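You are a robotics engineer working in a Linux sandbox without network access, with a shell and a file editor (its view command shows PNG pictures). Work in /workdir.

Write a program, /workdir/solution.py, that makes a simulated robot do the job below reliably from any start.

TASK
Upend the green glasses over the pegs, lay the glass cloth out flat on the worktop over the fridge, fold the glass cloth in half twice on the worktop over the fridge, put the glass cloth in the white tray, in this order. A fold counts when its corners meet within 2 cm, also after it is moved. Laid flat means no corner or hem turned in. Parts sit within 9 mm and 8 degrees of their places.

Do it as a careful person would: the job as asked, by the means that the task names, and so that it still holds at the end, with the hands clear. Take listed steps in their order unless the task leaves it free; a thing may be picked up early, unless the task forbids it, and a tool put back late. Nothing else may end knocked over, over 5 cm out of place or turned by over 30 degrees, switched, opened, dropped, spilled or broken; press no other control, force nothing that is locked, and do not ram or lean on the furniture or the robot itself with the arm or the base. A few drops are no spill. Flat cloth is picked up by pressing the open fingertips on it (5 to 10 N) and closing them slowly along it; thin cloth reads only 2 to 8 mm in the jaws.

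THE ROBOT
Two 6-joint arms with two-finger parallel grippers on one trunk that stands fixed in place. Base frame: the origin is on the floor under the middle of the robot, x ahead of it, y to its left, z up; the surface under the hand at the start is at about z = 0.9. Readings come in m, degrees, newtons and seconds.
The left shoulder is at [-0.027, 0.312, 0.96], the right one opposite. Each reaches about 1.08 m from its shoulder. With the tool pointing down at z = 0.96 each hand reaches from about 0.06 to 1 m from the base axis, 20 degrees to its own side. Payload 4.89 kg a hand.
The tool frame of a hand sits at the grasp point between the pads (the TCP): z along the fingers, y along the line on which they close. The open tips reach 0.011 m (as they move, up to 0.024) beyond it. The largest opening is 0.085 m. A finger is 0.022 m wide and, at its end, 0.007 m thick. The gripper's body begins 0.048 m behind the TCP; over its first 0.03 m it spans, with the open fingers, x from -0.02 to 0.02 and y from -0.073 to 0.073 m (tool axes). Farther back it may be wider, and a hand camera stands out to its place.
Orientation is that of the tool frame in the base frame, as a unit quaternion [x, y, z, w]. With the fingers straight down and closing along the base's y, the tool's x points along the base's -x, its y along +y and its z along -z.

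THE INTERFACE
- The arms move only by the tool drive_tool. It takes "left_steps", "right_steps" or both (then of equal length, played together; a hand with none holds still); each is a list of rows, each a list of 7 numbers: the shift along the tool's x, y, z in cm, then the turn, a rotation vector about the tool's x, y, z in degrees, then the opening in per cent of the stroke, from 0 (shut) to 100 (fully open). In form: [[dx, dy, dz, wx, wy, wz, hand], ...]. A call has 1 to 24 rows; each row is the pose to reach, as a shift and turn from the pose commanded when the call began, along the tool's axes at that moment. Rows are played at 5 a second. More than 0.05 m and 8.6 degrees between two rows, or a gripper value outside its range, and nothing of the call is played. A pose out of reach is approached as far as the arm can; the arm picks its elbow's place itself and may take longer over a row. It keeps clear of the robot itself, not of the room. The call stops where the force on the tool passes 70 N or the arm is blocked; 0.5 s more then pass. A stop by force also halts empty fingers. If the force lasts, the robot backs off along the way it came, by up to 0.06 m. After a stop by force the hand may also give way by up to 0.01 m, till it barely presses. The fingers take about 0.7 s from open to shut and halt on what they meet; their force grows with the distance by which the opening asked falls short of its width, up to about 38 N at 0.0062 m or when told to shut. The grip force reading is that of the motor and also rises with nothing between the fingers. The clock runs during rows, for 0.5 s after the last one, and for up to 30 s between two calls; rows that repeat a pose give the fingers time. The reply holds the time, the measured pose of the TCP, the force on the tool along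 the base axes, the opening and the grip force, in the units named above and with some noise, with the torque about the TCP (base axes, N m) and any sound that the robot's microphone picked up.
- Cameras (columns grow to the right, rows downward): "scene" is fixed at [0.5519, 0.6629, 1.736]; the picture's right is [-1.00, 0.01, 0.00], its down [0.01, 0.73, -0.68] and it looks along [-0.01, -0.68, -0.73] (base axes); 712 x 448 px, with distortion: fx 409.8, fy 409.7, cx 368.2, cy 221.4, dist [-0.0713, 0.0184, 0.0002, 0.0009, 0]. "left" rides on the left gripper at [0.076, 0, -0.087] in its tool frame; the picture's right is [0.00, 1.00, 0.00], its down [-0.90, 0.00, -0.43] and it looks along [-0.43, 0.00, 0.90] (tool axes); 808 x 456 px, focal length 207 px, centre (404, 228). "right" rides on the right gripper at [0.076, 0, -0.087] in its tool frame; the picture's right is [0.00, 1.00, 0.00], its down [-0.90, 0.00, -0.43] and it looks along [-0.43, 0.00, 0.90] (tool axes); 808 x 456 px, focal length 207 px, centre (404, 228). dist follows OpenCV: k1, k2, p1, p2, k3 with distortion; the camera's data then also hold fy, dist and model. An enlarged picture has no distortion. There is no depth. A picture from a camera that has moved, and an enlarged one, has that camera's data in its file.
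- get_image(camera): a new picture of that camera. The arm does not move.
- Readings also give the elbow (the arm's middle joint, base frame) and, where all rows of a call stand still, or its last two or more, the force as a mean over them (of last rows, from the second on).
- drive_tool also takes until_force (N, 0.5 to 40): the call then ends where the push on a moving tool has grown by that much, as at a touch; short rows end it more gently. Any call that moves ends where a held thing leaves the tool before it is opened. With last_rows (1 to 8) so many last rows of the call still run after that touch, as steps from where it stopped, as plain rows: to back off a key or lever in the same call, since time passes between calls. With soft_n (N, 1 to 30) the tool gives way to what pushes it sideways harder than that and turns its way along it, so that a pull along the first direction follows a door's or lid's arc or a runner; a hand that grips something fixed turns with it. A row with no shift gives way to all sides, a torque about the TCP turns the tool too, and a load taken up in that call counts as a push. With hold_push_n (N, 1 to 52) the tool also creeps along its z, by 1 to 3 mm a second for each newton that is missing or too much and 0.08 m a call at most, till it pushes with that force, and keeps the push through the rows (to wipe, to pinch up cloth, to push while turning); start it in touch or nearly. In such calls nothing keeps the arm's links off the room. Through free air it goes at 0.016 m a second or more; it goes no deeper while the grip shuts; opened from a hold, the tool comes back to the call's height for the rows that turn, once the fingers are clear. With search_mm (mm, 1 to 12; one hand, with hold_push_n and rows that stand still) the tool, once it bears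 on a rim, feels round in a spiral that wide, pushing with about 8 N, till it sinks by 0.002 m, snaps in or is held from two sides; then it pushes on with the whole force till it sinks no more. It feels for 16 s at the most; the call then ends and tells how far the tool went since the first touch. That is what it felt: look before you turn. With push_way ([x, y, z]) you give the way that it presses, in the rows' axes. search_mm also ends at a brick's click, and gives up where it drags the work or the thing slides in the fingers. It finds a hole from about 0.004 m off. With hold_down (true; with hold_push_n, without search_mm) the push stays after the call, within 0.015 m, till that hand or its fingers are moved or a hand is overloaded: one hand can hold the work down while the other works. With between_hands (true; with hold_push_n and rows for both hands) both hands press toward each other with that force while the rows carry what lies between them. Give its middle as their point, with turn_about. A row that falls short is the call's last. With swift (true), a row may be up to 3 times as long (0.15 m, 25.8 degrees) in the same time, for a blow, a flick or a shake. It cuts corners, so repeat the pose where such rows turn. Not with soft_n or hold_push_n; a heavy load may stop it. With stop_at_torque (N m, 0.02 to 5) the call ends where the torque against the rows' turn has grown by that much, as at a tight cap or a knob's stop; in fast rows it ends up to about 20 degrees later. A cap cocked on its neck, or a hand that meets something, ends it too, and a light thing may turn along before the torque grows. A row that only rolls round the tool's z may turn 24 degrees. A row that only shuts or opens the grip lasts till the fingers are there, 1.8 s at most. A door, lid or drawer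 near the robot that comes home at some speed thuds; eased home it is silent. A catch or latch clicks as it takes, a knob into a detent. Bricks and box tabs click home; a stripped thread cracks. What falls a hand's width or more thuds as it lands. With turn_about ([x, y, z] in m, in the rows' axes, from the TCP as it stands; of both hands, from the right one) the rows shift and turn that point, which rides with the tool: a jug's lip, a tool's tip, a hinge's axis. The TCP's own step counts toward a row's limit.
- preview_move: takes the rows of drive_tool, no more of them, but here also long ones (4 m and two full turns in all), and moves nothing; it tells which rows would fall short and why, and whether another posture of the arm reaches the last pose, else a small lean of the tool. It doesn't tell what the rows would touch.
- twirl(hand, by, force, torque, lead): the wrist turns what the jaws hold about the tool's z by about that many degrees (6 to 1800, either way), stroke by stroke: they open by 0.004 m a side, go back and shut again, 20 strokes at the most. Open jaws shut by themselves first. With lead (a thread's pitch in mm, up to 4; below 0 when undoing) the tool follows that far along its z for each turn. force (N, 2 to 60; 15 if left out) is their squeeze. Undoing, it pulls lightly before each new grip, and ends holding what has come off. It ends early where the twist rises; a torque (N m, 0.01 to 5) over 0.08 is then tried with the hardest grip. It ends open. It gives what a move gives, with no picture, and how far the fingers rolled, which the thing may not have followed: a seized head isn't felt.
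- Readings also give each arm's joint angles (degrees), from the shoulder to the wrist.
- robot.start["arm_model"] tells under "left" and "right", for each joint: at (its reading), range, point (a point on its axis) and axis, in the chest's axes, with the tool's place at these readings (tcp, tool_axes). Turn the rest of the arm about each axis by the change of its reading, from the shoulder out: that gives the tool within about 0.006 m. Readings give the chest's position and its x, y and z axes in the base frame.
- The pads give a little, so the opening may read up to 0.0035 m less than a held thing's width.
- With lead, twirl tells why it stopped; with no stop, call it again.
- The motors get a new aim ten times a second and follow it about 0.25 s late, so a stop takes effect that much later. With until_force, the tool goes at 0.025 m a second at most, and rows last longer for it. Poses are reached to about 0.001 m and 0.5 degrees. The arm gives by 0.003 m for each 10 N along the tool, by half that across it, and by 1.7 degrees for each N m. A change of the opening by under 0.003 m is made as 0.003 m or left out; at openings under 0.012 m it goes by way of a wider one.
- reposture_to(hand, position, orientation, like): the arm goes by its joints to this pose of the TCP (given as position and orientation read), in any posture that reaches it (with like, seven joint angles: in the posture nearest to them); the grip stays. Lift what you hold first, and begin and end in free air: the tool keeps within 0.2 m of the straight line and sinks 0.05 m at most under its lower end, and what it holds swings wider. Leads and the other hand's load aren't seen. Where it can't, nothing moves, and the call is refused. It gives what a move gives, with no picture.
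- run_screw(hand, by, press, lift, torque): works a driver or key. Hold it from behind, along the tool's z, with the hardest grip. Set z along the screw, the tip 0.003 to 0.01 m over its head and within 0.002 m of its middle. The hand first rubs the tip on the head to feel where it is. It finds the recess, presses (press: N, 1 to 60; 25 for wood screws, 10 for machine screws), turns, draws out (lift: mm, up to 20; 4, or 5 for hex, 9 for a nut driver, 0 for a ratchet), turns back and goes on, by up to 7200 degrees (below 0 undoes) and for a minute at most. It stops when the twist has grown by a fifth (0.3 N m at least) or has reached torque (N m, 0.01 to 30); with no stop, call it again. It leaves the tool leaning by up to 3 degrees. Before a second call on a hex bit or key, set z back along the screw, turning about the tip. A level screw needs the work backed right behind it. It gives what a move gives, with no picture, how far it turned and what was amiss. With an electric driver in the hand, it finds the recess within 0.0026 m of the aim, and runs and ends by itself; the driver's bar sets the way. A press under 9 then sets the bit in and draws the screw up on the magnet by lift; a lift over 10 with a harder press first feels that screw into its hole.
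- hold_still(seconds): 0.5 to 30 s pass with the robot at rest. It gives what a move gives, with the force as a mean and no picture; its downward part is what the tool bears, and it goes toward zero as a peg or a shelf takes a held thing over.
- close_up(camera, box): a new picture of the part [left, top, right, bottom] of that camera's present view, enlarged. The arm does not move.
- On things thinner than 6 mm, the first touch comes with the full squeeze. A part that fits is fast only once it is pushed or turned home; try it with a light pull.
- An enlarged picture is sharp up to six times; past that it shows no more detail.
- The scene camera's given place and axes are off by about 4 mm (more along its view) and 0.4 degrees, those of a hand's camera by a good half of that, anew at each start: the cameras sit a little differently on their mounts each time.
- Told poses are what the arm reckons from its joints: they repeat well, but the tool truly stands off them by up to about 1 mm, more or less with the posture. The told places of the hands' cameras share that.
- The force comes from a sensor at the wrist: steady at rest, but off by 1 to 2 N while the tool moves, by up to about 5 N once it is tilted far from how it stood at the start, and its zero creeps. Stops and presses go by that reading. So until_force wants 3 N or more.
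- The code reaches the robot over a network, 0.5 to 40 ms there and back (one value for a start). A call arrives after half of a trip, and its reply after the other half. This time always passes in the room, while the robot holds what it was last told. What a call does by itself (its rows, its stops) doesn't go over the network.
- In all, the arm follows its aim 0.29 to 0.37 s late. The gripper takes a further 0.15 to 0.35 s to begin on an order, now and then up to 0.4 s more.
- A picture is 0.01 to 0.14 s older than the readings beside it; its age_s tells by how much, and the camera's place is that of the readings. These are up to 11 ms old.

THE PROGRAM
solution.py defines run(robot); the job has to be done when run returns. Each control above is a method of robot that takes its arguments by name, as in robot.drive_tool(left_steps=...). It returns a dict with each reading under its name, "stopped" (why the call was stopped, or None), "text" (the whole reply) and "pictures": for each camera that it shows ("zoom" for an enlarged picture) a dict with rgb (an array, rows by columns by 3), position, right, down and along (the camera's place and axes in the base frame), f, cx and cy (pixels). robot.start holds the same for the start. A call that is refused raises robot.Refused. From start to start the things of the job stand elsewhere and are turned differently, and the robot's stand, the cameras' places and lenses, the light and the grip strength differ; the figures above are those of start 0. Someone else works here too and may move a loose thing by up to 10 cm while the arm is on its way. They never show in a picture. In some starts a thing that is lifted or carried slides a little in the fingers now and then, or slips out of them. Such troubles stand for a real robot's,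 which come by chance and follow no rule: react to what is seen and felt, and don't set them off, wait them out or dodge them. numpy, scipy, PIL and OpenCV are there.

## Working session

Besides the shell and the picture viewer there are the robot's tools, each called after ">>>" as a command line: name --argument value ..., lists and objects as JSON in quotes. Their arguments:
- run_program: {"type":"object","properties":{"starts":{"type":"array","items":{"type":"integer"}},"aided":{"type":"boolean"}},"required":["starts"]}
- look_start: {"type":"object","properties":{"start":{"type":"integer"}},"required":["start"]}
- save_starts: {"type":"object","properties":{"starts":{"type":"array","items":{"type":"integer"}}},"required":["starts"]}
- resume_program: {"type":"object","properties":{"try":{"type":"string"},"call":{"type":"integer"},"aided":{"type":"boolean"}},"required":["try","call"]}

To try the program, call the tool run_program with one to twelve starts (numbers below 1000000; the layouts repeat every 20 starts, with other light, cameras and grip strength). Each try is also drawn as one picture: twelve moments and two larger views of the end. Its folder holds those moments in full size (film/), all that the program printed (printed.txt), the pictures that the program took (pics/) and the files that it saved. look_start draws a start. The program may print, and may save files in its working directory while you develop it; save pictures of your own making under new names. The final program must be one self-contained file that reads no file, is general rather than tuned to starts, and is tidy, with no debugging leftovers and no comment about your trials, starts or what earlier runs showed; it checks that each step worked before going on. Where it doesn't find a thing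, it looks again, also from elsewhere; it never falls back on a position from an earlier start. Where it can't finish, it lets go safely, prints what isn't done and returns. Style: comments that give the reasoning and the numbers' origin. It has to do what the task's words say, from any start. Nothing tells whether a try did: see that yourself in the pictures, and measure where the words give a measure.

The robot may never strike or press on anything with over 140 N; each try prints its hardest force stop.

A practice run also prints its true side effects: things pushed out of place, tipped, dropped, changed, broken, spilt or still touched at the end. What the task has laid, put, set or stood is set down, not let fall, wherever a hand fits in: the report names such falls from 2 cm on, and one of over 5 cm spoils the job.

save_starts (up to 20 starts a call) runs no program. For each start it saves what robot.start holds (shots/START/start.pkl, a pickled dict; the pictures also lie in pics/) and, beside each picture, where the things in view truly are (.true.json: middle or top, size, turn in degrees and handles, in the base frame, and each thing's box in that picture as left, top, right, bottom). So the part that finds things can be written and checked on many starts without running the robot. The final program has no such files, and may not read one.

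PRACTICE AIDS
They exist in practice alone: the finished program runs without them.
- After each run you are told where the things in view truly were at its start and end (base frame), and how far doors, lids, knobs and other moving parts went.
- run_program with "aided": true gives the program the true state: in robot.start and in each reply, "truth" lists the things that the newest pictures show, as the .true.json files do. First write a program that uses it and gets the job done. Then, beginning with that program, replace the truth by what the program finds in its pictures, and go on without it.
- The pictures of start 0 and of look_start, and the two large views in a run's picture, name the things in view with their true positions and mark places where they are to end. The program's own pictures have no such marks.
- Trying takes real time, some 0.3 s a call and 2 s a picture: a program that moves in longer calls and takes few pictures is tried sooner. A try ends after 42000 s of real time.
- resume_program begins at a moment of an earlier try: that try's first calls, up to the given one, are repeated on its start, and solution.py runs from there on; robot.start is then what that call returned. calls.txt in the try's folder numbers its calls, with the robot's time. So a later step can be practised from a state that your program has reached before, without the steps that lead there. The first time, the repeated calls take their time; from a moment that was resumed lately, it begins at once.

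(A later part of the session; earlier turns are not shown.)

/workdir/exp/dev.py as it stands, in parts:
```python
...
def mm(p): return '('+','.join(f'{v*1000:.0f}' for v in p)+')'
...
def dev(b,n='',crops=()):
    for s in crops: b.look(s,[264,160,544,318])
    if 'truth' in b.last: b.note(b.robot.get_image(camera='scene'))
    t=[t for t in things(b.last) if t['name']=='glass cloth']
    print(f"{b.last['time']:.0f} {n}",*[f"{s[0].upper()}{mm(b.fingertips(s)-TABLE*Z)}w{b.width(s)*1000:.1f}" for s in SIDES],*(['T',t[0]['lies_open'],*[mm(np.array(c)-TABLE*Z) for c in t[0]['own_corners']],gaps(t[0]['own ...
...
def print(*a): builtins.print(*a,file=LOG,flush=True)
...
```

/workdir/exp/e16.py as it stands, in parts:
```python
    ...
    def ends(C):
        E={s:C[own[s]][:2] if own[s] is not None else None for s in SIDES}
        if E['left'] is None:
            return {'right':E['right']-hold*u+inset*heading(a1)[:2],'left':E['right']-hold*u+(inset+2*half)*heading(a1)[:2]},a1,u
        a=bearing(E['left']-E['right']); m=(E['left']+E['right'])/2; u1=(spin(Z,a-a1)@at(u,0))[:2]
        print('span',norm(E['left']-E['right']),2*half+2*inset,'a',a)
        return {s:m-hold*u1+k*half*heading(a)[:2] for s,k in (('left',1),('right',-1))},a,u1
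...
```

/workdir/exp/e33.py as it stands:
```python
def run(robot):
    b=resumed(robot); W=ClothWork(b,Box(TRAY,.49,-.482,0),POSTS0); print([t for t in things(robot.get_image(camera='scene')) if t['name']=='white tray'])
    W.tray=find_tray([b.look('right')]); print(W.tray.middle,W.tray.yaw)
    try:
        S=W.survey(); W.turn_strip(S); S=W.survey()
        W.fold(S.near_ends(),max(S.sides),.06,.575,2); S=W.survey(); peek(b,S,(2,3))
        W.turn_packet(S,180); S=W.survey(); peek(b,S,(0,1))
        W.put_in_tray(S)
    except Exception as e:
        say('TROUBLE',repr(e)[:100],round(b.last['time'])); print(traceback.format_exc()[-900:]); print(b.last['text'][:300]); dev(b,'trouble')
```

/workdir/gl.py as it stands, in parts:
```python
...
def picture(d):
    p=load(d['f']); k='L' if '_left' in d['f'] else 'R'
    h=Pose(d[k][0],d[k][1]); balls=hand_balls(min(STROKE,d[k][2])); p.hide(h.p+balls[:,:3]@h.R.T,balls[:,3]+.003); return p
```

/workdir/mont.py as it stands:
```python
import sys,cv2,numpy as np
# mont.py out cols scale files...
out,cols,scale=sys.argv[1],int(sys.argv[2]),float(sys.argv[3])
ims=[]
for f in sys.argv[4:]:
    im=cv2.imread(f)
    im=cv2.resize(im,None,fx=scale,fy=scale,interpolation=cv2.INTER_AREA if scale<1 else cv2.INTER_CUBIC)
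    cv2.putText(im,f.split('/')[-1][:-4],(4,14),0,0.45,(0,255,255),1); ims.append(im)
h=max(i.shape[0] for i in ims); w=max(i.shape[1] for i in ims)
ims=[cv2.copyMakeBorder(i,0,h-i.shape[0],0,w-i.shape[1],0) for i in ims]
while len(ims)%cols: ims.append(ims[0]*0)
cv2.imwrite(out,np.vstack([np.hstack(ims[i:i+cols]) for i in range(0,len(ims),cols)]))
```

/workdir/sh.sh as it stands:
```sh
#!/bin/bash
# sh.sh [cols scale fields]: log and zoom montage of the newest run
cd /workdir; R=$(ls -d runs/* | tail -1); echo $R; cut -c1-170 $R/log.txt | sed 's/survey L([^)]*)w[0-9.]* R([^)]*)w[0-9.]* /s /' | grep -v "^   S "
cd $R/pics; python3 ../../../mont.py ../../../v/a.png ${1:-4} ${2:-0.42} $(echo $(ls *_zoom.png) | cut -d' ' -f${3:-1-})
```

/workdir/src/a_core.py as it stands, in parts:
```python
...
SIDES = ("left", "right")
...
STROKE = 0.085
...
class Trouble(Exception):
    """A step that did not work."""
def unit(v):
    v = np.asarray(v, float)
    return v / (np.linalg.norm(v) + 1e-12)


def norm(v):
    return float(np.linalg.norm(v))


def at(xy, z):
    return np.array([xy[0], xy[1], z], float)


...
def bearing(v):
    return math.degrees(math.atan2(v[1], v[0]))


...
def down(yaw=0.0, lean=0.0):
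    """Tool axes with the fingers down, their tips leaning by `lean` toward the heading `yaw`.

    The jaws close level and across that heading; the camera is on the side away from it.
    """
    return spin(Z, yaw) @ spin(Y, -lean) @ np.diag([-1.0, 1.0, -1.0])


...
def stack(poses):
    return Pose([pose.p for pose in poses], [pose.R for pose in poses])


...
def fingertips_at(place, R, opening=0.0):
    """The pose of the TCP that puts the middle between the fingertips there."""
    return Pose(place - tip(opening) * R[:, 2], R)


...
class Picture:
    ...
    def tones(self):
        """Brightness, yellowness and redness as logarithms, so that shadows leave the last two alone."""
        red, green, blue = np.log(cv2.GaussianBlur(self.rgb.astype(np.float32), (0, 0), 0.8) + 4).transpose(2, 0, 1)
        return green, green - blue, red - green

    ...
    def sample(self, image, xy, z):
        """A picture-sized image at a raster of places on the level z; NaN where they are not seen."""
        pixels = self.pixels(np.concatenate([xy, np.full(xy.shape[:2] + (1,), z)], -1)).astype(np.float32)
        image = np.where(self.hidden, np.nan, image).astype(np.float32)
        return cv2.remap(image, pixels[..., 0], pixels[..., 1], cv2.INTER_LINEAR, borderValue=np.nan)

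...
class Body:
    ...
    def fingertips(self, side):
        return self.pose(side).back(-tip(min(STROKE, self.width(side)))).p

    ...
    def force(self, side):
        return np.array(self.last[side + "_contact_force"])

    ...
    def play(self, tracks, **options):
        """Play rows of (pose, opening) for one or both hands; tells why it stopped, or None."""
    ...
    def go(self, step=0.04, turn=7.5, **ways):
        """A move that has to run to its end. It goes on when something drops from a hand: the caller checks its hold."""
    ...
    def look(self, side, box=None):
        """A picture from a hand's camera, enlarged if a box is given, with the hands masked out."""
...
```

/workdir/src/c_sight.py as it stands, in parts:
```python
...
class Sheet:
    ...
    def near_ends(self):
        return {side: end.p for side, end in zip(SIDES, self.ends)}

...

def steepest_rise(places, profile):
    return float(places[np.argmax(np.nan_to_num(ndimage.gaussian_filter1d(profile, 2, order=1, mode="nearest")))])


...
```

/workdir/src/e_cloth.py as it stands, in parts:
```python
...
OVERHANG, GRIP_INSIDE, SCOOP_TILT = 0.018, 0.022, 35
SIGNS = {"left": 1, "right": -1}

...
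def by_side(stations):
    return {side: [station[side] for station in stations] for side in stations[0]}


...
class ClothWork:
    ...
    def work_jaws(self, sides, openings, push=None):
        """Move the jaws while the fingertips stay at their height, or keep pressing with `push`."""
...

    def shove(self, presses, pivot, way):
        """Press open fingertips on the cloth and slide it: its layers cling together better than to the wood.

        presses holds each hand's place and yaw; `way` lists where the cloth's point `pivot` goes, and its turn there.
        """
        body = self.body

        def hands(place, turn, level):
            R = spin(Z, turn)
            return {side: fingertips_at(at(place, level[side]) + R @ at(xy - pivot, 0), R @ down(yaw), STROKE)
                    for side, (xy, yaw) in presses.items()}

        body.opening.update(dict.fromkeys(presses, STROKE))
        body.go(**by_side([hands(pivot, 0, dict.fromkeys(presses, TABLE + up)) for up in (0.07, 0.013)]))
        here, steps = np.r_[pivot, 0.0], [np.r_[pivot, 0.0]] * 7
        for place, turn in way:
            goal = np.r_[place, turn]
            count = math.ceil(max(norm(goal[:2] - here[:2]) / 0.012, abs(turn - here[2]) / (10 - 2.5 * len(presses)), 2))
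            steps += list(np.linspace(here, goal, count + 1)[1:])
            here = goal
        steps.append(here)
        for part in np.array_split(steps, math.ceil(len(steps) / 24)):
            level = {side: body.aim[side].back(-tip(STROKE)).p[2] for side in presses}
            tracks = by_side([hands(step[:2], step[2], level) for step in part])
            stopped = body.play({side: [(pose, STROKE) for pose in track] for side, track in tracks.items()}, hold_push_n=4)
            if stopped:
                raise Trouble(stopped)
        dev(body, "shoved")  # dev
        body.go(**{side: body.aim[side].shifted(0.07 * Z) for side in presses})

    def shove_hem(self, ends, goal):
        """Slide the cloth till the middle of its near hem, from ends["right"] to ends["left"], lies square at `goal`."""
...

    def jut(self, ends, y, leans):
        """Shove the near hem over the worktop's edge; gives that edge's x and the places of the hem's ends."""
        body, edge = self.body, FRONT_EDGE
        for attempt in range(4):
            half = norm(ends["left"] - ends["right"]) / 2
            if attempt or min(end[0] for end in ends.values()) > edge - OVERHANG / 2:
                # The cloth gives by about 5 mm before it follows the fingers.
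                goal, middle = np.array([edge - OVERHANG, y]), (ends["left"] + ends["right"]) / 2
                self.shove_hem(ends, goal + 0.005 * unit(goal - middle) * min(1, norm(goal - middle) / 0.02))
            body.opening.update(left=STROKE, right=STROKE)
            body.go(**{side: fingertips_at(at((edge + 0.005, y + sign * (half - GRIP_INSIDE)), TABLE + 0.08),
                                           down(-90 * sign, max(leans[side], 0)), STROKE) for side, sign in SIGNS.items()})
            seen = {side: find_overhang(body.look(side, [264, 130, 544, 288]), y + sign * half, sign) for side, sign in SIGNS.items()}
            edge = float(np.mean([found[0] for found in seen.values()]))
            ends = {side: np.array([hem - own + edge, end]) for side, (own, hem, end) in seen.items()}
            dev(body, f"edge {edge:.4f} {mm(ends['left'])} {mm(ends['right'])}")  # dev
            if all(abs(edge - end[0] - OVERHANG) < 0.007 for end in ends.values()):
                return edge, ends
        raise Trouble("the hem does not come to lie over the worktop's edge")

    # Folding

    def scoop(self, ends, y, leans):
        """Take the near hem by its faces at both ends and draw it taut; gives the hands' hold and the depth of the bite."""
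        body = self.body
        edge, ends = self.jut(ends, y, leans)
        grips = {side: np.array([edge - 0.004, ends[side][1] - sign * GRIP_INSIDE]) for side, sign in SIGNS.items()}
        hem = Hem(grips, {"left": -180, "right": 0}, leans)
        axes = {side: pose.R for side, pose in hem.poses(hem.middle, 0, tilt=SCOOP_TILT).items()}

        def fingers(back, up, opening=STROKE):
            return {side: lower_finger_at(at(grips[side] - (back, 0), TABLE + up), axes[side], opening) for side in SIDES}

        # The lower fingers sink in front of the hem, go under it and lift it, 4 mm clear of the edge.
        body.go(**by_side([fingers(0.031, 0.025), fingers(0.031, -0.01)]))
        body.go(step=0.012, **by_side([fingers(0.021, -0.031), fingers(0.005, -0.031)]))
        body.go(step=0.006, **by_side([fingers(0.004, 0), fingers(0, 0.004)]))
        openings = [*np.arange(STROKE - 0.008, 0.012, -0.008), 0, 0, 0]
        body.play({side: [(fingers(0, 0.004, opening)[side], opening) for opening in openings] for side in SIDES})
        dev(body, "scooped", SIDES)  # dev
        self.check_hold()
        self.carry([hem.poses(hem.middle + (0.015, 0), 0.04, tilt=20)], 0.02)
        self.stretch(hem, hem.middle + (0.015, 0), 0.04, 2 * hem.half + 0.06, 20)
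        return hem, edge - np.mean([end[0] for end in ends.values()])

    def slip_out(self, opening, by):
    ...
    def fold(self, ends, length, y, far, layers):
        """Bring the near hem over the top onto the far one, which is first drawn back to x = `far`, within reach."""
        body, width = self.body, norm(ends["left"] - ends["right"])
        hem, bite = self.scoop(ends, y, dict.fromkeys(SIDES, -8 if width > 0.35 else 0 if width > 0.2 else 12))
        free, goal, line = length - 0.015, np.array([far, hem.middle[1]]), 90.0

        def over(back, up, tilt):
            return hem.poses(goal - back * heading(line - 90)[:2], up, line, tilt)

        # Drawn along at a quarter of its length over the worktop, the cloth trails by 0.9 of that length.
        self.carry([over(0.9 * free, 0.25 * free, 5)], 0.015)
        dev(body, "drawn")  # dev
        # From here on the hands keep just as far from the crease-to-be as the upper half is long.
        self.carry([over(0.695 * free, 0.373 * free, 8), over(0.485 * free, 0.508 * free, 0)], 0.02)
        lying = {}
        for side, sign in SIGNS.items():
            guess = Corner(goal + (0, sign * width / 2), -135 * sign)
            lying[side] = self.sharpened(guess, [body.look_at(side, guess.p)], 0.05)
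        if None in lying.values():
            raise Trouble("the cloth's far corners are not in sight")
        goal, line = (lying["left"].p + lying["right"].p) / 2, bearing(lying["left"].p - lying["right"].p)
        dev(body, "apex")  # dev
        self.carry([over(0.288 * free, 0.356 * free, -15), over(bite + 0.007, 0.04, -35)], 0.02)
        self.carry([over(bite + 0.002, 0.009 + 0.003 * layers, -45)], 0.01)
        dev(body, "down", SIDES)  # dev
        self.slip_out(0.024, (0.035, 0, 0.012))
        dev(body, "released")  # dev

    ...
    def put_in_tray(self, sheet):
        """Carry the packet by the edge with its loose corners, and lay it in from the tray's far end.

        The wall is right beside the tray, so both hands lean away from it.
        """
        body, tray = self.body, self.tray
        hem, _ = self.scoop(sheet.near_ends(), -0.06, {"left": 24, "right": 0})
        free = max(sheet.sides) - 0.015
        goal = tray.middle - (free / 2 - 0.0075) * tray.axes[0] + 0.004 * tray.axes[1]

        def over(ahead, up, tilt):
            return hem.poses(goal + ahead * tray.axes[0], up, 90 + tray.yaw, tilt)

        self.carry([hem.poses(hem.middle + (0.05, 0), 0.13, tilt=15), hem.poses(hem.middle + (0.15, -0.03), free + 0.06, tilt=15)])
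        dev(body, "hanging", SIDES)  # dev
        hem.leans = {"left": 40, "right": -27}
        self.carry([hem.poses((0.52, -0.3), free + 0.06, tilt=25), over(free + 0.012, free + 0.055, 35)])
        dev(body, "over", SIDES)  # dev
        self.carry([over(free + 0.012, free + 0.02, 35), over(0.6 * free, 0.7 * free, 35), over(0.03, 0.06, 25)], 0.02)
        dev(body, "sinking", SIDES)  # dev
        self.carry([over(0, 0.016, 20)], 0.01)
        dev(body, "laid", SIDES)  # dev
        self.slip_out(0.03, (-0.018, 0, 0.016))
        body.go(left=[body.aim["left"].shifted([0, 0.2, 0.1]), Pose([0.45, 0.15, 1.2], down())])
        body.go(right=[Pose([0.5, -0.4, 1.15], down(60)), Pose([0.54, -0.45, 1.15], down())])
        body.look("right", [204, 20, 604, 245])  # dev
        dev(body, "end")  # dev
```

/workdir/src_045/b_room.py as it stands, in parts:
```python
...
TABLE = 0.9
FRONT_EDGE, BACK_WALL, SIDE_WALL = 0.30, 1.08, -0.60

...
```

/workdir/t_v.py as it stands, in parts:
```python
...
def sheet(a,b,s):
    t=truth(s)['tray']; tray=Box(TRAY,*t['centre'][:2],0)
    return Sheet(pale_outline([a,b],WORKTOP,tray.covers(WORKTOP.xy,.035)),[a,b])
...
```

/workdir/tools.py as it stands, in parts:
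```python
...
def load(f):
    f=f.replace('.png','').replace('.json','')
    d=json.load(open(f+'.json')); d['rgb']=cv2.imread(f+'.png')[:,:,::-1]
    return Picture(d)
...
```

```bash
cd /workdir
python3 - <<'E'
s=open('src/c_sight.py').read()
i=s.index('def steepest_rise')
s=s[:i]+'''def steepest_rise(places, lines):
    """Where the rows of `lines` rise most steeply, going by the median of what is seen of them."""
    profile = np.ma.median(np.ma.masked_invalid(lines), 0).filled(np.nan) if len(lines) else np.zeros(len(places))
    return float(places[np.argmax(np.nan_to_num(ndimage.gaussian_filter1d(profile, 2, order=1, mode="nearest")))])


def find_overhang(picture, y, outward):
    """The worktop's edge (x), and the hem (x) and side (y) of the cloth's corner that juts over it near y.

    Seen from above, the floor is dark and the wood is yellow. Medians along each line ignore the floor's glints.
    """
    xs, outs = FRONT_EDGE + np.arange(-0.05, 0.05, 0.0005), np.arange(-0.06, 0.06, 0.0005)
    places = np.stack(np.meshgrid(xs, y + outward * outs, indexing="ij"), -1)
    bright, yellow = [picture.sample(tone, places, TABLE) for tone in picture.tones[:2]]
    edge = steepest_rise(xs, yellow[:, outs > 0.03].T)
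    side = steepest_rise(outs, yellow[(xs > edge + 0.004) & (xs < edge + 0.03)])
    hem = steepest_rise(xs, bright[:, np.abs(outs - side + 0.022) < 0.018].T)
    return edge, hem, y + outward * side
'''
open('src/c_sight.py','w').write(s)
s=open('src/e_cloth.py').read()
a=s.index("        body.opening.update(dict.fromkeys(presses, STROKE))"); b=s.index('        dev(body, "shoved")')
s=s[:a]+'''        body.opening.update(dict.fromkeys(presses, STROKE))
        body.go(**by_side([hands(pivot, 0, dict.fromkeys(presses, TABLE + up)) for up in (0.07, 0.014)]))
        self.press(presses)
        steps = [np.r_[pivot, 0.0]]
        for place, turn in way:
            change = np.r_[place, turn] - steps[-1]
            count = math.ceil(max(norm(change[:2]) / 0.012, abs(change[2]) / (10 - 2.5 * len(presses)), 2))
            steps += list(steps[-1] + np.linspace(0, change, count + 1)[1:])
        for part in np.array_split(steps[1:] + steps[-1:], math.ceil(len(steps) / 24)):
            level = {side: body.fingertips(side)[2] for side in presses}
            tracks = by_side([hands(step[:2], step[2], level) for step in part])
            stopped = body.play({side: [(pose, STROKE) for pose in tracks[side]] for side in presses}, hold_push_n=SHOVE_PUSH)
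            if stopped:
                raise Trouble(stopped)
'''+s[b:]
s=s.replace('''    def shove(self, presses''','''    def press(self, sides):
        """Let the open hands sink till they bear on the cloth."""
        for _ in range(3):
            self.work_jaws(sides, [STROKE] * 6, SHOVE_PUSH)
            if all(self.body.force(side)[2] > SHOVE_PUSH / 2 for side in sides):
                return
        raise Trouble("the fingers do not reach the cloth")

    def shove(self, presses''')
s=s.replace('''SIGNS = {"left"''','''# Pressed with 9 N, the cloth follows the fingers to within 3 mm.
SHOVE_PUSH, SHOVE_LAG = 9, 0.003
SIGNS = {"left"''')
s=s.replace('''                # The cloth gives by about 5 mm before it follows the fingers.
''','').replace("goal + 0.005 * unit(goal - middle) * min(1, norm(goal - middle) / 0.02))","goal + SHOVE_LAG * unit(goal - middle))")
s=s.replace("body.look(side, [264, 130, 544, 288])","body.look(side, [224, 90, 584, 293])")
s=s.replace('''            if all(abs(edge - end[0] - OVERHANG)''','''            if abs(edge - FRONT_EDGE) > 0.03 or abs(norm(ends["left"] - ends["right"]) - 2 * half) > 0.04:
                break
            if all(abs(edge - end[0] - OVERHANG)''')
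open('src/e_cloth.py','w').write(s)
E
python3 - <<'E'
from tools import *
print(find_overhang(load('runs/046_start32/pics/344_zoom.png'),.135,1),find_overhang(load('runs/046_start32/pics/345_zoom.png'),-.015,-1))
print(find_overhang(load('runs/043_start32/pics/245_zoom.png'),.2175,1),find_overhang(load('runs/043_start32/pics/246_zoom.png'),-.2175,-1))
E
./m.sh exp/e33.py
```

```text
(0.29800000000000004, 0.29500000000000004, 0.12300000000000005) (0.29650000000000004, 0.29700000000000004, -0.03100000000000007)
(0.29800000000000004, 0.28450000000000003, 0.22550000000000006) (0.29600000000000004, 0.2785, -0.20900000000000005)
```

>>> resume_program --try "runs/045_start32" --call 277 --aided true

```text
start 32: the program ran to its end; ended at 499 s after 64 calls; force stops 0; side effects: glass cloth is still touched; picture: runs/048_start32/film.png
truly, at the start (base frame, m): peg board middle [0.829, -0.344, 0.947], turned -73.0 degrees; green juice glass middle [0.687, -0.064, 0.97], turned -99.0 degrees; green juice glass middle [0.682, -0.258, 0.97], turned -96.0 degrees; green juice glass middle [0.675, -0.36, 0.97], turned -98.0 degrees; green juice glass middle [0.681, -0.441, 0.97], turned -104.0 degrees; green juice glass middle [0.697, -0.538, 0.97], turned -88.0 degrees; glass cloth middle [0.473, -0.271, 0.916], its own corners [[0.364, -0.347, 0.901], [0.594, -0.36, 0.903], [0.588, -0.198, 0.901], [0.357, -0.215, 0.901]], 28% lying open; worktop over the fridge top [0.57, 0.06, 0.9], turned -90.0 degrees; cloth tray top [0.49, -0.482, 0.904], turned -2.0 degrees; white tray middle [0.49, -0.482, 0.915], turned -2.0 degrees
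truly, at the end (base frame, m): peg board middle [0.829, -0.344, 0.947], turned -73.0 degrees; green juice glass middle [0.786, -0.21, 0.986], turned -82.0 degrees; green juice glass middle [0.827, -0.342, 0.986], turned -44.0 degrees; green juice glass middle [0.848, -0.41, 0.986], turned -151.0 degrees; green juice glass middle [0.869, -0.479, 0.986], turned 164.0 degrees; green juice glass middle [0.804, -0.276, 0.986], turned 119.0 degrees; glass cloth middle [0.382, 0.042, 0.993], its own corners [[0.349, 0.091, 0.943], [0.443, -0.067, 0.901], [0.436, -0.089, 0.901], [0.347, 0.008, 1.012]], 20% lying open; worktop over the fridge top [0.57, 0.06, 0.9], turned -90.0 degrees; cloth tray top [0.49, -0.482, 0.904], turned -2.0 degrees
truly, parts that move: kitchen scale tare button slides from 0 (shut) to 2 (open) mm: -0 at the start, -0 to -0 on the way, -0 at the end; fridge wall switch turns from 0 (shut) to 14 (open) degrees: -0 at the start, -0 to -0 on the way, -0 at the end
TROUBLE Trouble("the cloth's far corners are not in sight") 499
```

```bash
cd /workdir; ./sh.sh 5 0.33
```

```text
runs/048_start32
[{'name': 'white tray', 'centre': [0.49, -0.482, 0.915], 'size': [0.265, 0.2, 0.03], 'yaw': -2.0, 'tilt': 0, 'foot_top_z': [0.9, 0.93]}]
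[ 0.488 -0.481] -1.7431478704838104
421 s T 0.52 (590,-225,1) (589,205,1) (596,216,1) (589,-222,3) 
431 shoved L(695,61,1)w86.4 R(386,59,1)w86.0 T 0.52 (323,-12,1) (753,-4,1) (764,-11,1) (327,-11,3) 
436 s T 0.52 (323,-13,1) (753,-5,1) (764,-12,1) (327,-11,3) 
444 shoved L(370,59,1)w85.6 R(450,-301,269)w0.0 T 0.52 (280,-17,0) (712,6,1) (723,-1,1) (284,-15,2) 
449 edge 0.2973 (279,137) (346,-15) L(305,114,77)w85.2 R(304,6,76)w85.2 T 0.52 (280,-17,0) (711,6,1) (723,-1,1) (283,-15,2) 
460 shoved L(368,61,0)w86.8 R(450,-302,282)w85.2 T 0.47 (285,-12,-61) (665,-23,1) (677,-30,1) (273,-14,-47) 
466 edge 0.2973 (285,103) (340,-47) L(302,121,80)w85.2 R(300,-2,76)w85.2 T 0.47 (298,-43,-62) (665,-23,1) (677,-30,1) (276,-46,-49) 
477 shoved L(368,62,1)w86.0 R(449,-302,282)w85.2 T 0.42 (295,9,-109) (609,-62,1) (619,-71,1) (283,7,-103) 
481 edge 0.2973 (282,117) (282,-36) L(301,118,77)w85.2 R(300,2,76)w85.2 T 0.42 (296,0,-112) (609,-63,1) (618,-71,1) (285,-2,-105) 
490 scooped L(292,96,1)w2.0 R(290,-13,0)w2.4 T 0.38 (287,15,-127) (578,-66,1) (573,-86,1) (279,6,-106) 
   span 0.108 [ 0.6 -4.5 -0.8] [-0.5  0.4  0.1]
496 drawn L(196,96,105)w2.0 R(196,-13,105)w2.4 T 0.39 (198,83,-65) (454,-67,1) (451,-90,1) (176,10,2) 
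   tip (575,117) (506,58)
   tip (575,-35) (462,-28)
TROUBLE Trouble("the cloth's far corners are not in sight") 499
Traceback (most recent call last):
  File "solution.py", line 1498, in run
    W.fold(S.near_ends(),max(S.sides),.06,.575,2); S=W.survey(); peek(b,S,(2,3))
    ~~~~~~^^^^^^^^^^^^^^^^^^^^^^^^^^^^^^^^^^^^^^^
  File "solution.py", line 1397, in fold
    raise Trouble("the cloth's far corners are not in sight")
<run_path>.Trouble: the cloth's far corners are not in sight

4.00 times; it has an f, cx and cy of its own
499 trouble L(371,95,214)w2.0 R(372,-13,213)w2.4 T 0.2 (349,91,43) (443,-67,1) (436,-89,1) (347,8,112) 
```

```bash
cd /workdir; ./sh.sh 3 0.53 3-8 >/dev/null
```

```text
(no output)
```

View /workdir/v/a.png

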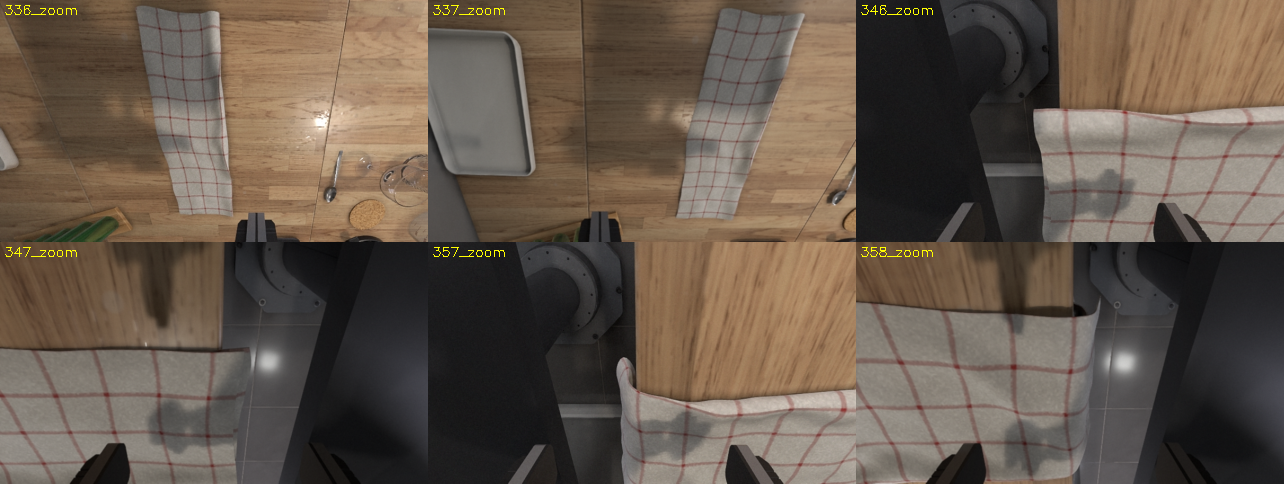

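```bash
cd /workdir; cat > t_o.py <<'E'
from tools import *
import warnings; warnings.simplefilter('ignore')
np.set_printoptions(linewidth=220)
for f,side,o in (('043_start32/pics/245',.2255,1),('043_start32/pics/246',-.209,-1),('048_start32/pics/346',.137,1),('048_start32/pics/347',-.015,-1),('046_start32/pics/345',-.031,-1)):
    p=load(f'runs/{f}_zoom.png'); xs=np.arange(.262,.31,.002); ys=side-o*np.arange(.004,.04,.0005)
    pl=np.stack(np.meshgrid(xs,ys,indexing='ij'),-1)
    print(f)
    for t in p.tones: print('  ',np.round(100*np.nanmedian(p.sample(t,pl,.9),1)).astype(int))
E
python3 t_o.py
```

```text
043_start32/pics/245
   [389 375 370 347 344 336 343 345 353 359 331 368 498 499 500 499 502 504 503 505 505 506 505 503]
   [ 1  0  1  1 -1 -1 -2 -2 -3 -3 -2 -1  4  4  4  4  4  5  5  5  6  6  6  6]
   [3 4 3 4 4 3 2 2 2 2 2 7 5 4 4 4 4 4 4 4 4 4 4 4]
043_start32/pics/246
   [437 457 439 435 430 427 424 422 425 492 493 493 494 494 492 493 493 493 493 492 492 493 492 492]
   [ 0  0 -1 -1 -1 -1 -2 -1  1  4  5  5  5  5  5  5  5  5  5  5  5  6  6  6]
   [1 1 0 0 0 1 1 1 5 4 3 3 3 3 3 3 3 3 3 3 3 3 3 3]
048_start32/pics/346
   [371 367 366 360 358 353 353 344 343 466 488 495 498 497 499 499 499 501 499 496 485 476 499 498]
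   [4 4 4 4 3 5 6 5 4 3 6 6 7 7 7 7 7 6 7 7 7 6 7 7]
   [ 5  6  6  6  6  6  7  6  6  4  4  5  5  4  5  5  5  5  5  8 20 18  5  5]
048_start32/pics/347
   [458 457 455 452 451 445 451 450 449 448 446 450 451 451 455 460 465 472 477 482 469 457 472 483]
   [ 0  0  0  0  0  0  0 -1  1  2  2  2  3  3  3  3  5  6  6  7  6  6  7  7]
   [ 1  2  2  2  2  3  2  2  1  1  1  1  1  2  2  3  3  4  4  5  8 21 11  5]
046_start32/pics/345
   [492 492 488 481 472 460 481 472 463 455 450 445 442 441 439 438 437 436 490 463 485 489 487 488]
   [ 0  0  0  0  0  1  0 -1 -1 -1 -1 -2 -2 -2 -2 -2 -2  0  1 21  9  7  7  7]
   [ 1  1  1  1  1  4  1  1  1  1  1  1  1  1  1  2  2  5  9 18  7  5  5  5]
```

```bash
cd /workdir; python3 - <<'E'
s=open('src/c_sight.py').read()
i=s.index('def steepest_rise')
s=s[:i]+'''def steepest_rise(places, lines):
    """Where the rows of `lines` rise most steeply, and by how much in 3 mm, going by the median of what is seen."""
    profile = np.ma.median(np.ma.masked_invalid(lines), 0).filled(np.nan)
    slope = np.nan_to_num(ndimage.gaussian_filter1d(profile, 2, order=1, mode="nearest"))
    return float(places[slope.argmax()]), 6 * slope.max()


def find_overhang(picture, corner, outward):
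    """The place of a corner that should jut over the worktop's edge, and the camera's error along x; or None.

    The worktop's edge is at a known place, which gives that error. From above the floor is dark, but where
    it mirrors the lamp the hem does not stand out; then the hem is taken to be where the shove has put it.
    """
    xs, outs = FRONT_EDGE + np.arange(-0.04, 0.04, 0.0005), np.arange(-0.06, 0.06, 0.0005)
    places = np.stack(np.meshgrid(xs, corner[1] + outward * outs, indexing="ij"), -1)
    bright, yellow = [picture.sample(tone, places, TABLE) for tone in picture.tones[:2]]
    edge, wood = steepest_rise(xs, yellow[:, outs > 0.03].T)
    side, border = steepest_rise(outs, yellow[np.abs(xs - FRONT_EDGE - 0.02) < 0.012])
    if min(wood, border) < 0.07 or abs(edge - FRONT_EDGE) > 0.012 or abs(side) > 0.028:
        return None
    near = np.abs(xs - corner[0]) < 0.018
    hem, contrast = steepest_rise(xs[near], bright[near][:, np.abs(outs - side + 0.022) < 0.018].T)
    error = edge - FRONT_EDGE
    return np.array([hem - error if contrast > 0.35 else corner[0], corner[1] + outward * side]), error
'''
open('src/c_sight.py','w').write(s)
s=open('src/b_room.py').read(); s=s.replace("FRONT_EDGE, BACK_WALL, SIDE_WALL = 0.30,","FRONT_EDGE, BACK_WALL, SIDE_WALL = 0.298,"); open('src/b_room.py','w').write(s)
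s=open('src/e_cloth.py').read()
a=s.index("    def jut("); b=s.index("    # Folding")
s=s[:a]+'''    def jut(self, ends, y, leans):
        """Shove the near hem over the worktop's edge; gives the places of its ends, and the cameras' errors along x."""
        body, goal, half = self.body, np.array([FRONT_EDGE - OVERHANG, y]), norm(ends["left"] - ends["right"]) / 2
        for _ in range(2):
            self.shove_hem(ends, goal + SHOVE_LAG * unit(goal - (ends["left"] + ends["right"]) / 2))
            body.opening.update(left=STROKE, right=STROKE)
            body.go(**{side: fingertips_at(at((FRONT_EDGE + 0.005, y + sign * (half - GRIP_INSIDE)), TABLE + 0.08),
                                           down(-90 * sign, max(leans[side], 0)), STROKE) for side, sign in SIGNS.items()})
            seen = {side: find_overhang(body.look(side, [224, 90, 584, 293]), goal + (0, sign * half), sign)
                    for side, sign in SIGNS.items()}
            if None in seen.values():
                raise Trouble("the hem does not lie over the worktop's edge")
            ends, errors = [{side: seen[side][i] for side in SIDES} for i in (0, 1)]
            dev(body, f"edge {mm(errors.values())} {mm(ends['left'])} {mm(ends['right'])}")  # dev
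            if all(abs(end[0] - goal[0]) < 0.007 for end in ends.values()):
                break
        return ends, errors

'''+s[b:]
s=s.replace('''    def scoop(self, ends, y, leans):
        """Take the near hem by its faces at both ends and draw it taut; gives the hands' hold and the depth of the bite."""
        body = self.body
        edge, ends = self.jut(ends, y, leans)
        grips = {side: np.array([edge - 0.004,''','''    def scoop(self, ends, leans):
        """Take the jutting hem by its faces at both ends and draw it taut."""
        body = self.body
        grips = {side: np.array([FRONT_EDGE - 0.004,''')
s=s.replace("        return hem, edge - np.mean([end[0] for end in ends.values()])\n","        return hem\n")
s=s.replace('''        hem, bite = self.scoop(ends, y, dict.fromkeys(SIDES, -8 if width > 0.35 else 0 if width > 0.2 else 12))
''','''        leans = dict.fromkeys(SIDES, -8 if width > 0.35 else 0 if width > 0.2 else 12)
        ends, errors = self.jut(ends, y, leans)
        hem = self.scoop(ends, leans)
''')
s=s.replace('''        goal, line = (lying["left"].p + lying["right"].p) / 2, bearing(lying["left"].p - lying["right"].p)
''','''        # Each hand ends as far short of its far corner as the hem it holds has jutted out.
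        places = {side: lying[side].p - (errors[side] + FRONT_EDGE - ends[side][0], 0) for side in SIDES}
        goal, line = (places["left"] + places["right"]) / 2, bearing(places["left"] - places["right"])
''')
s=s.replace("over(bite + 0.007, 0.04, -35)","over(0.007, 0.04, -35)").replace("over(bite + 0.002, 0.009","over(0.002, 0.009")
s=s.replace('''        hem, _ = self.scoop(sheet.near_ends(), -0.06, {"left": 24, "right": 0})
''','''        leans = {"left": 24, "right": 0}
        hem = self.scoop(self.jut(sheet.near_ends(), -0.06, leans)[0], leans)
''')
open('src/e_cloth.py','w').write(s)
E
python3 - <<'E'
from tools import *
for f,side,o in (('043_start32/pics/245',.2175,1),('043_start32/pics/246',-.2175,-1),('048_start32/pics/346',.137,1),('048_start32/pics/347',-.017,-1),('046_start32/pics/345',-.017,-1)):
    print(find_overhang(load(f'runs/{f}_zoom.png'),(.28,side),o))
E
sed -i 's/S=W.survey(); W.turn_strip(S); S=W.survey()/S=W.survey()/; s/^    W.tray=find_tray.*$//; s/; print(\[t for t in things(robot.get_image.*$//; s/Box(TRAY,.49,-.482,0)/Box(TRAY,.49,-.482,-2)/' exp/e33.py; ./m.sh exp/e33.py; grep -n " 43[1-7]\.. s" runs/048_start32/calls.txt
```

```text
(array([0.2845, 0.225 ]), 5.551115123125783e-17)
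(array([ 0.2805, -0.209 ]), -0.0019999999999999463)
(array([0.2795, 0.1365]), 5.551115123125783e-17)
(array([ 0.28  , -0.0145]), -0.0014999999999999458)
(array([ 0.2985, -0.031 ]), -0.0014999999999999458)
287:287 431.0 s drive_tool
288:288 431.0 s get_image
289:289 432.2 s drive_tool
290:290 435.5 s drive_tool
291:291 435.6 s close_up
292:292 435.6 s close_up
293:293 435.7 s get_image
294:294 437.7 s drive_tool
```

>>> resume_program --try "runs/048_start32" --call 290 --aided true

```text
start 32: the program ran to its end; ended at 557 s after 103 calls; force stops 0; side effects: none; picture: runs/049_start32/film.png
truly, at the start (base frame, m): peg board middle [0.829, -0.344, 0.947], turned -73.0 degrees; green juice glass middle [0.687, -0.064, 0.97], turned -99.0 degrees; green juice glass middle [0.682, -0.258, 0.97], turned -96.0 degrees; green juice glass middle [0.675, -0.36, 0.97], turned -98.0 degrees; green juice glass middle [0.681, -0.441, 0.97], turned -104.0 degrees; green juice glass middle [0.697, -0.538, 0.97], turned -88.0 degrees; glass cloth middle [0.473, -0.271, 0.916], its own corners [[0.364, -0.347, 0.901], [0.594, -0.36, 0.903], [0.588, -0.198, 0.901], [0.357, -0.215, 0.901]], 28% lying open; worktop over the fridge top [0.57, 0.06, 0.9], turned -90.0 degrees; cloth tray top [0.49, -0.482, 0.904], turned -2.0 degrees; white tray middle [0.49, -0.482, 0.915], turned -2.0 degrees
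truly, at the end (base frame, m): peg board middle [0.829, -0.344, 0.947], turned -73.0 degrees; green juice glass middle [0.786, -0.21, 0.986], turned -82.0 degrees; green juice glass middle [0.827, -0.342, 0.986], turned -44.0 degrees; green juice glass middle [0.848, -0.41, 0.986], turned -151.0 degrees; green juice glass middle [0.869, -0.479, 0.986], turned 164.0 degrees; green juice glass middle [0.804, -0.276, 0.986], turned 119.0 degrees; glass cloth middle [0.485, -0.484, 0.909], its own corners [[0.383, -0.399, 0.909], [0.397, -0.41, 0.905], [0.39, -0.4, 0.906], [0.384, -0.4, 0.907]], 26% lying open; worktop over the fridge top [0.57, 0.06, 0.9], turned -90.0 degrees; cloth tray top [0.49, -0.482, 0.904], turned -2.0 degrees; white tray middle [0.49, -0.482, 0.915], turned -2.0 degrees; small wine glass middle [0.62, 0.495, 0.976], turned -90.0 degrees
truly, parts that move: kitchen scale tare button slides from 0 (shut) to 2 (open) mm: -0 at the start, -0 to -0 on the way, -0 at the end; fridge wall switch turns from 0 (shut) to 14 (open) degrees: -0 at the start, -0 to -0 on the way, -0 at the end; kettle switch turns from 0 (shut) to 14 (open) degrees: 0 at the start, 0 to 0 on the way, 0 at the end
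```

```bash
cd /workdir; ./sh.sh 5 0.33
```

```text
runs/049_start32
437 s T 0.52 (323,-13,1) (753,-5,1) (764,-12,1) (327,-11,3) 
446 shoved L(368,59,2)w85.6 R(450,-300,276)w0.0 T 0.52 (277,-17,-2) (709,5,1) (720,-1,1) (281,-15,0) 
451 edge (0,-1) (276,137) (280,-14) L(301,115,77)w85.2 R(302,5,80)w85.2 T 0.52 (276,-17,-2) (708,6,1) (719,-1,1) (280,-15,0) 
462 scooped L(295,114,6)w3.2 R(294,8,8)w2.8 T 0.52 (281,-14,24) (701,4,1) (710,-3,2) (283,-12,24) 
   span 0.105 [ 0.3 -3.6 -0.6] [-0.1 -0.5  0.2]
468 drawn L(196,113,105)w2.4 R(196,9,106)w2.4 T 0.45 (194,-14,127) (562,1,1) (572,-7,2) (195,-12,125) 
   tip (575,138) (578,145)
   tip (575,-15) (569,-6)
471 apex L(372,114,214)w2.4 R(372,9,214)w2.4 T 0.27 (371,-14,236) (562,1,1) (572,-7,2) (372,-12,233) 
476 down L(553,122,15)w2.4 R(552,16,15)w2.4 T 0.25 (566,-6,32) (562,1,1) (572,-7,2) (564,-4,28) G 32 27 all 32
481 released L(580,122,115)w23.6 R(578,17,115)w23.6 T 0.26 (580,-5,3) (562,1,1) (572,-7,2) (579,-4,2) G 19 8 all 19
485 s T 0.26 (580,-5,3) (562,1,1) (572,-7,2) (579,-4,2) G 19 8 all 19
499 shoved L(460,-20,2)w86.8 R(451,-299,276)w0.0 T 0.25 (354,56,3) (372,50,1) (363,58,2) (355,56,2) G 19 8 all 19
505 s T 0.25 (352,57,3) (370,50,1) (361,59,2) (353,56,2) G 19 9 all 19
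515 shoved L(368,-61,3)w85.6 R(451,-299,276)w0.0 T 0.26 (279,20,3) (297,14,1) (289,22,2) (281,19,2) G 19 9 all 19
519 edge (0,-1) (276,18) (280,-134) L(302,-7,76)w85.2 R(303,-112,82)w85.2 T 0.26 (279,20,3) (297,14,1) (288,22,2) (280,19,2) G 19 9 all 19
528 scooped L(295,-5,8)w5.6 R(295,-111,9)w4.8 T 0.25 (280,19,28) (292,13,7) (287,21,15) (282,19,22) G 25 9 all 25
   span 0.103 [-0.4 -3.9 -1.7] [-1.  -0.3 -0.2]
534 hanging L(443,-38,262)w3.6 R(444,-139,262)w4.0 T 0.06 (438,-14,286) (442,-20,264) (440,-13,273) (438,-15,282) G 23 9 all 23
538 over L(612,-432,256)w3.6 R(610,-533,259)w4.0 T 0.07 (604,-402,271) (614,-414,252) (611,-404,258) (605,-404,267) G 25 11 all 25
542 sinking L(428,-425,57)w3.6 R(425,-527,61)w4.0 T 0.22 (422,-395,74) (429,-407,54) (427,-397,60) (423,-397,70) G 24 11 all 24
544 laid L(399,-423,18)w3.6 R(396,-526,22)w4.4 T 0.24 (394,-394,34) (399,-405,14) (397,-396,22) (394,-396,31) G 23 9 all 23
557 end L(449,149,277)w29.6 R(541,-449,228)w30.4 T 0.26 (383,-399,9) (397,-410,5) (390,-400,6) (384,-400,7) G 18 6 all 18
```

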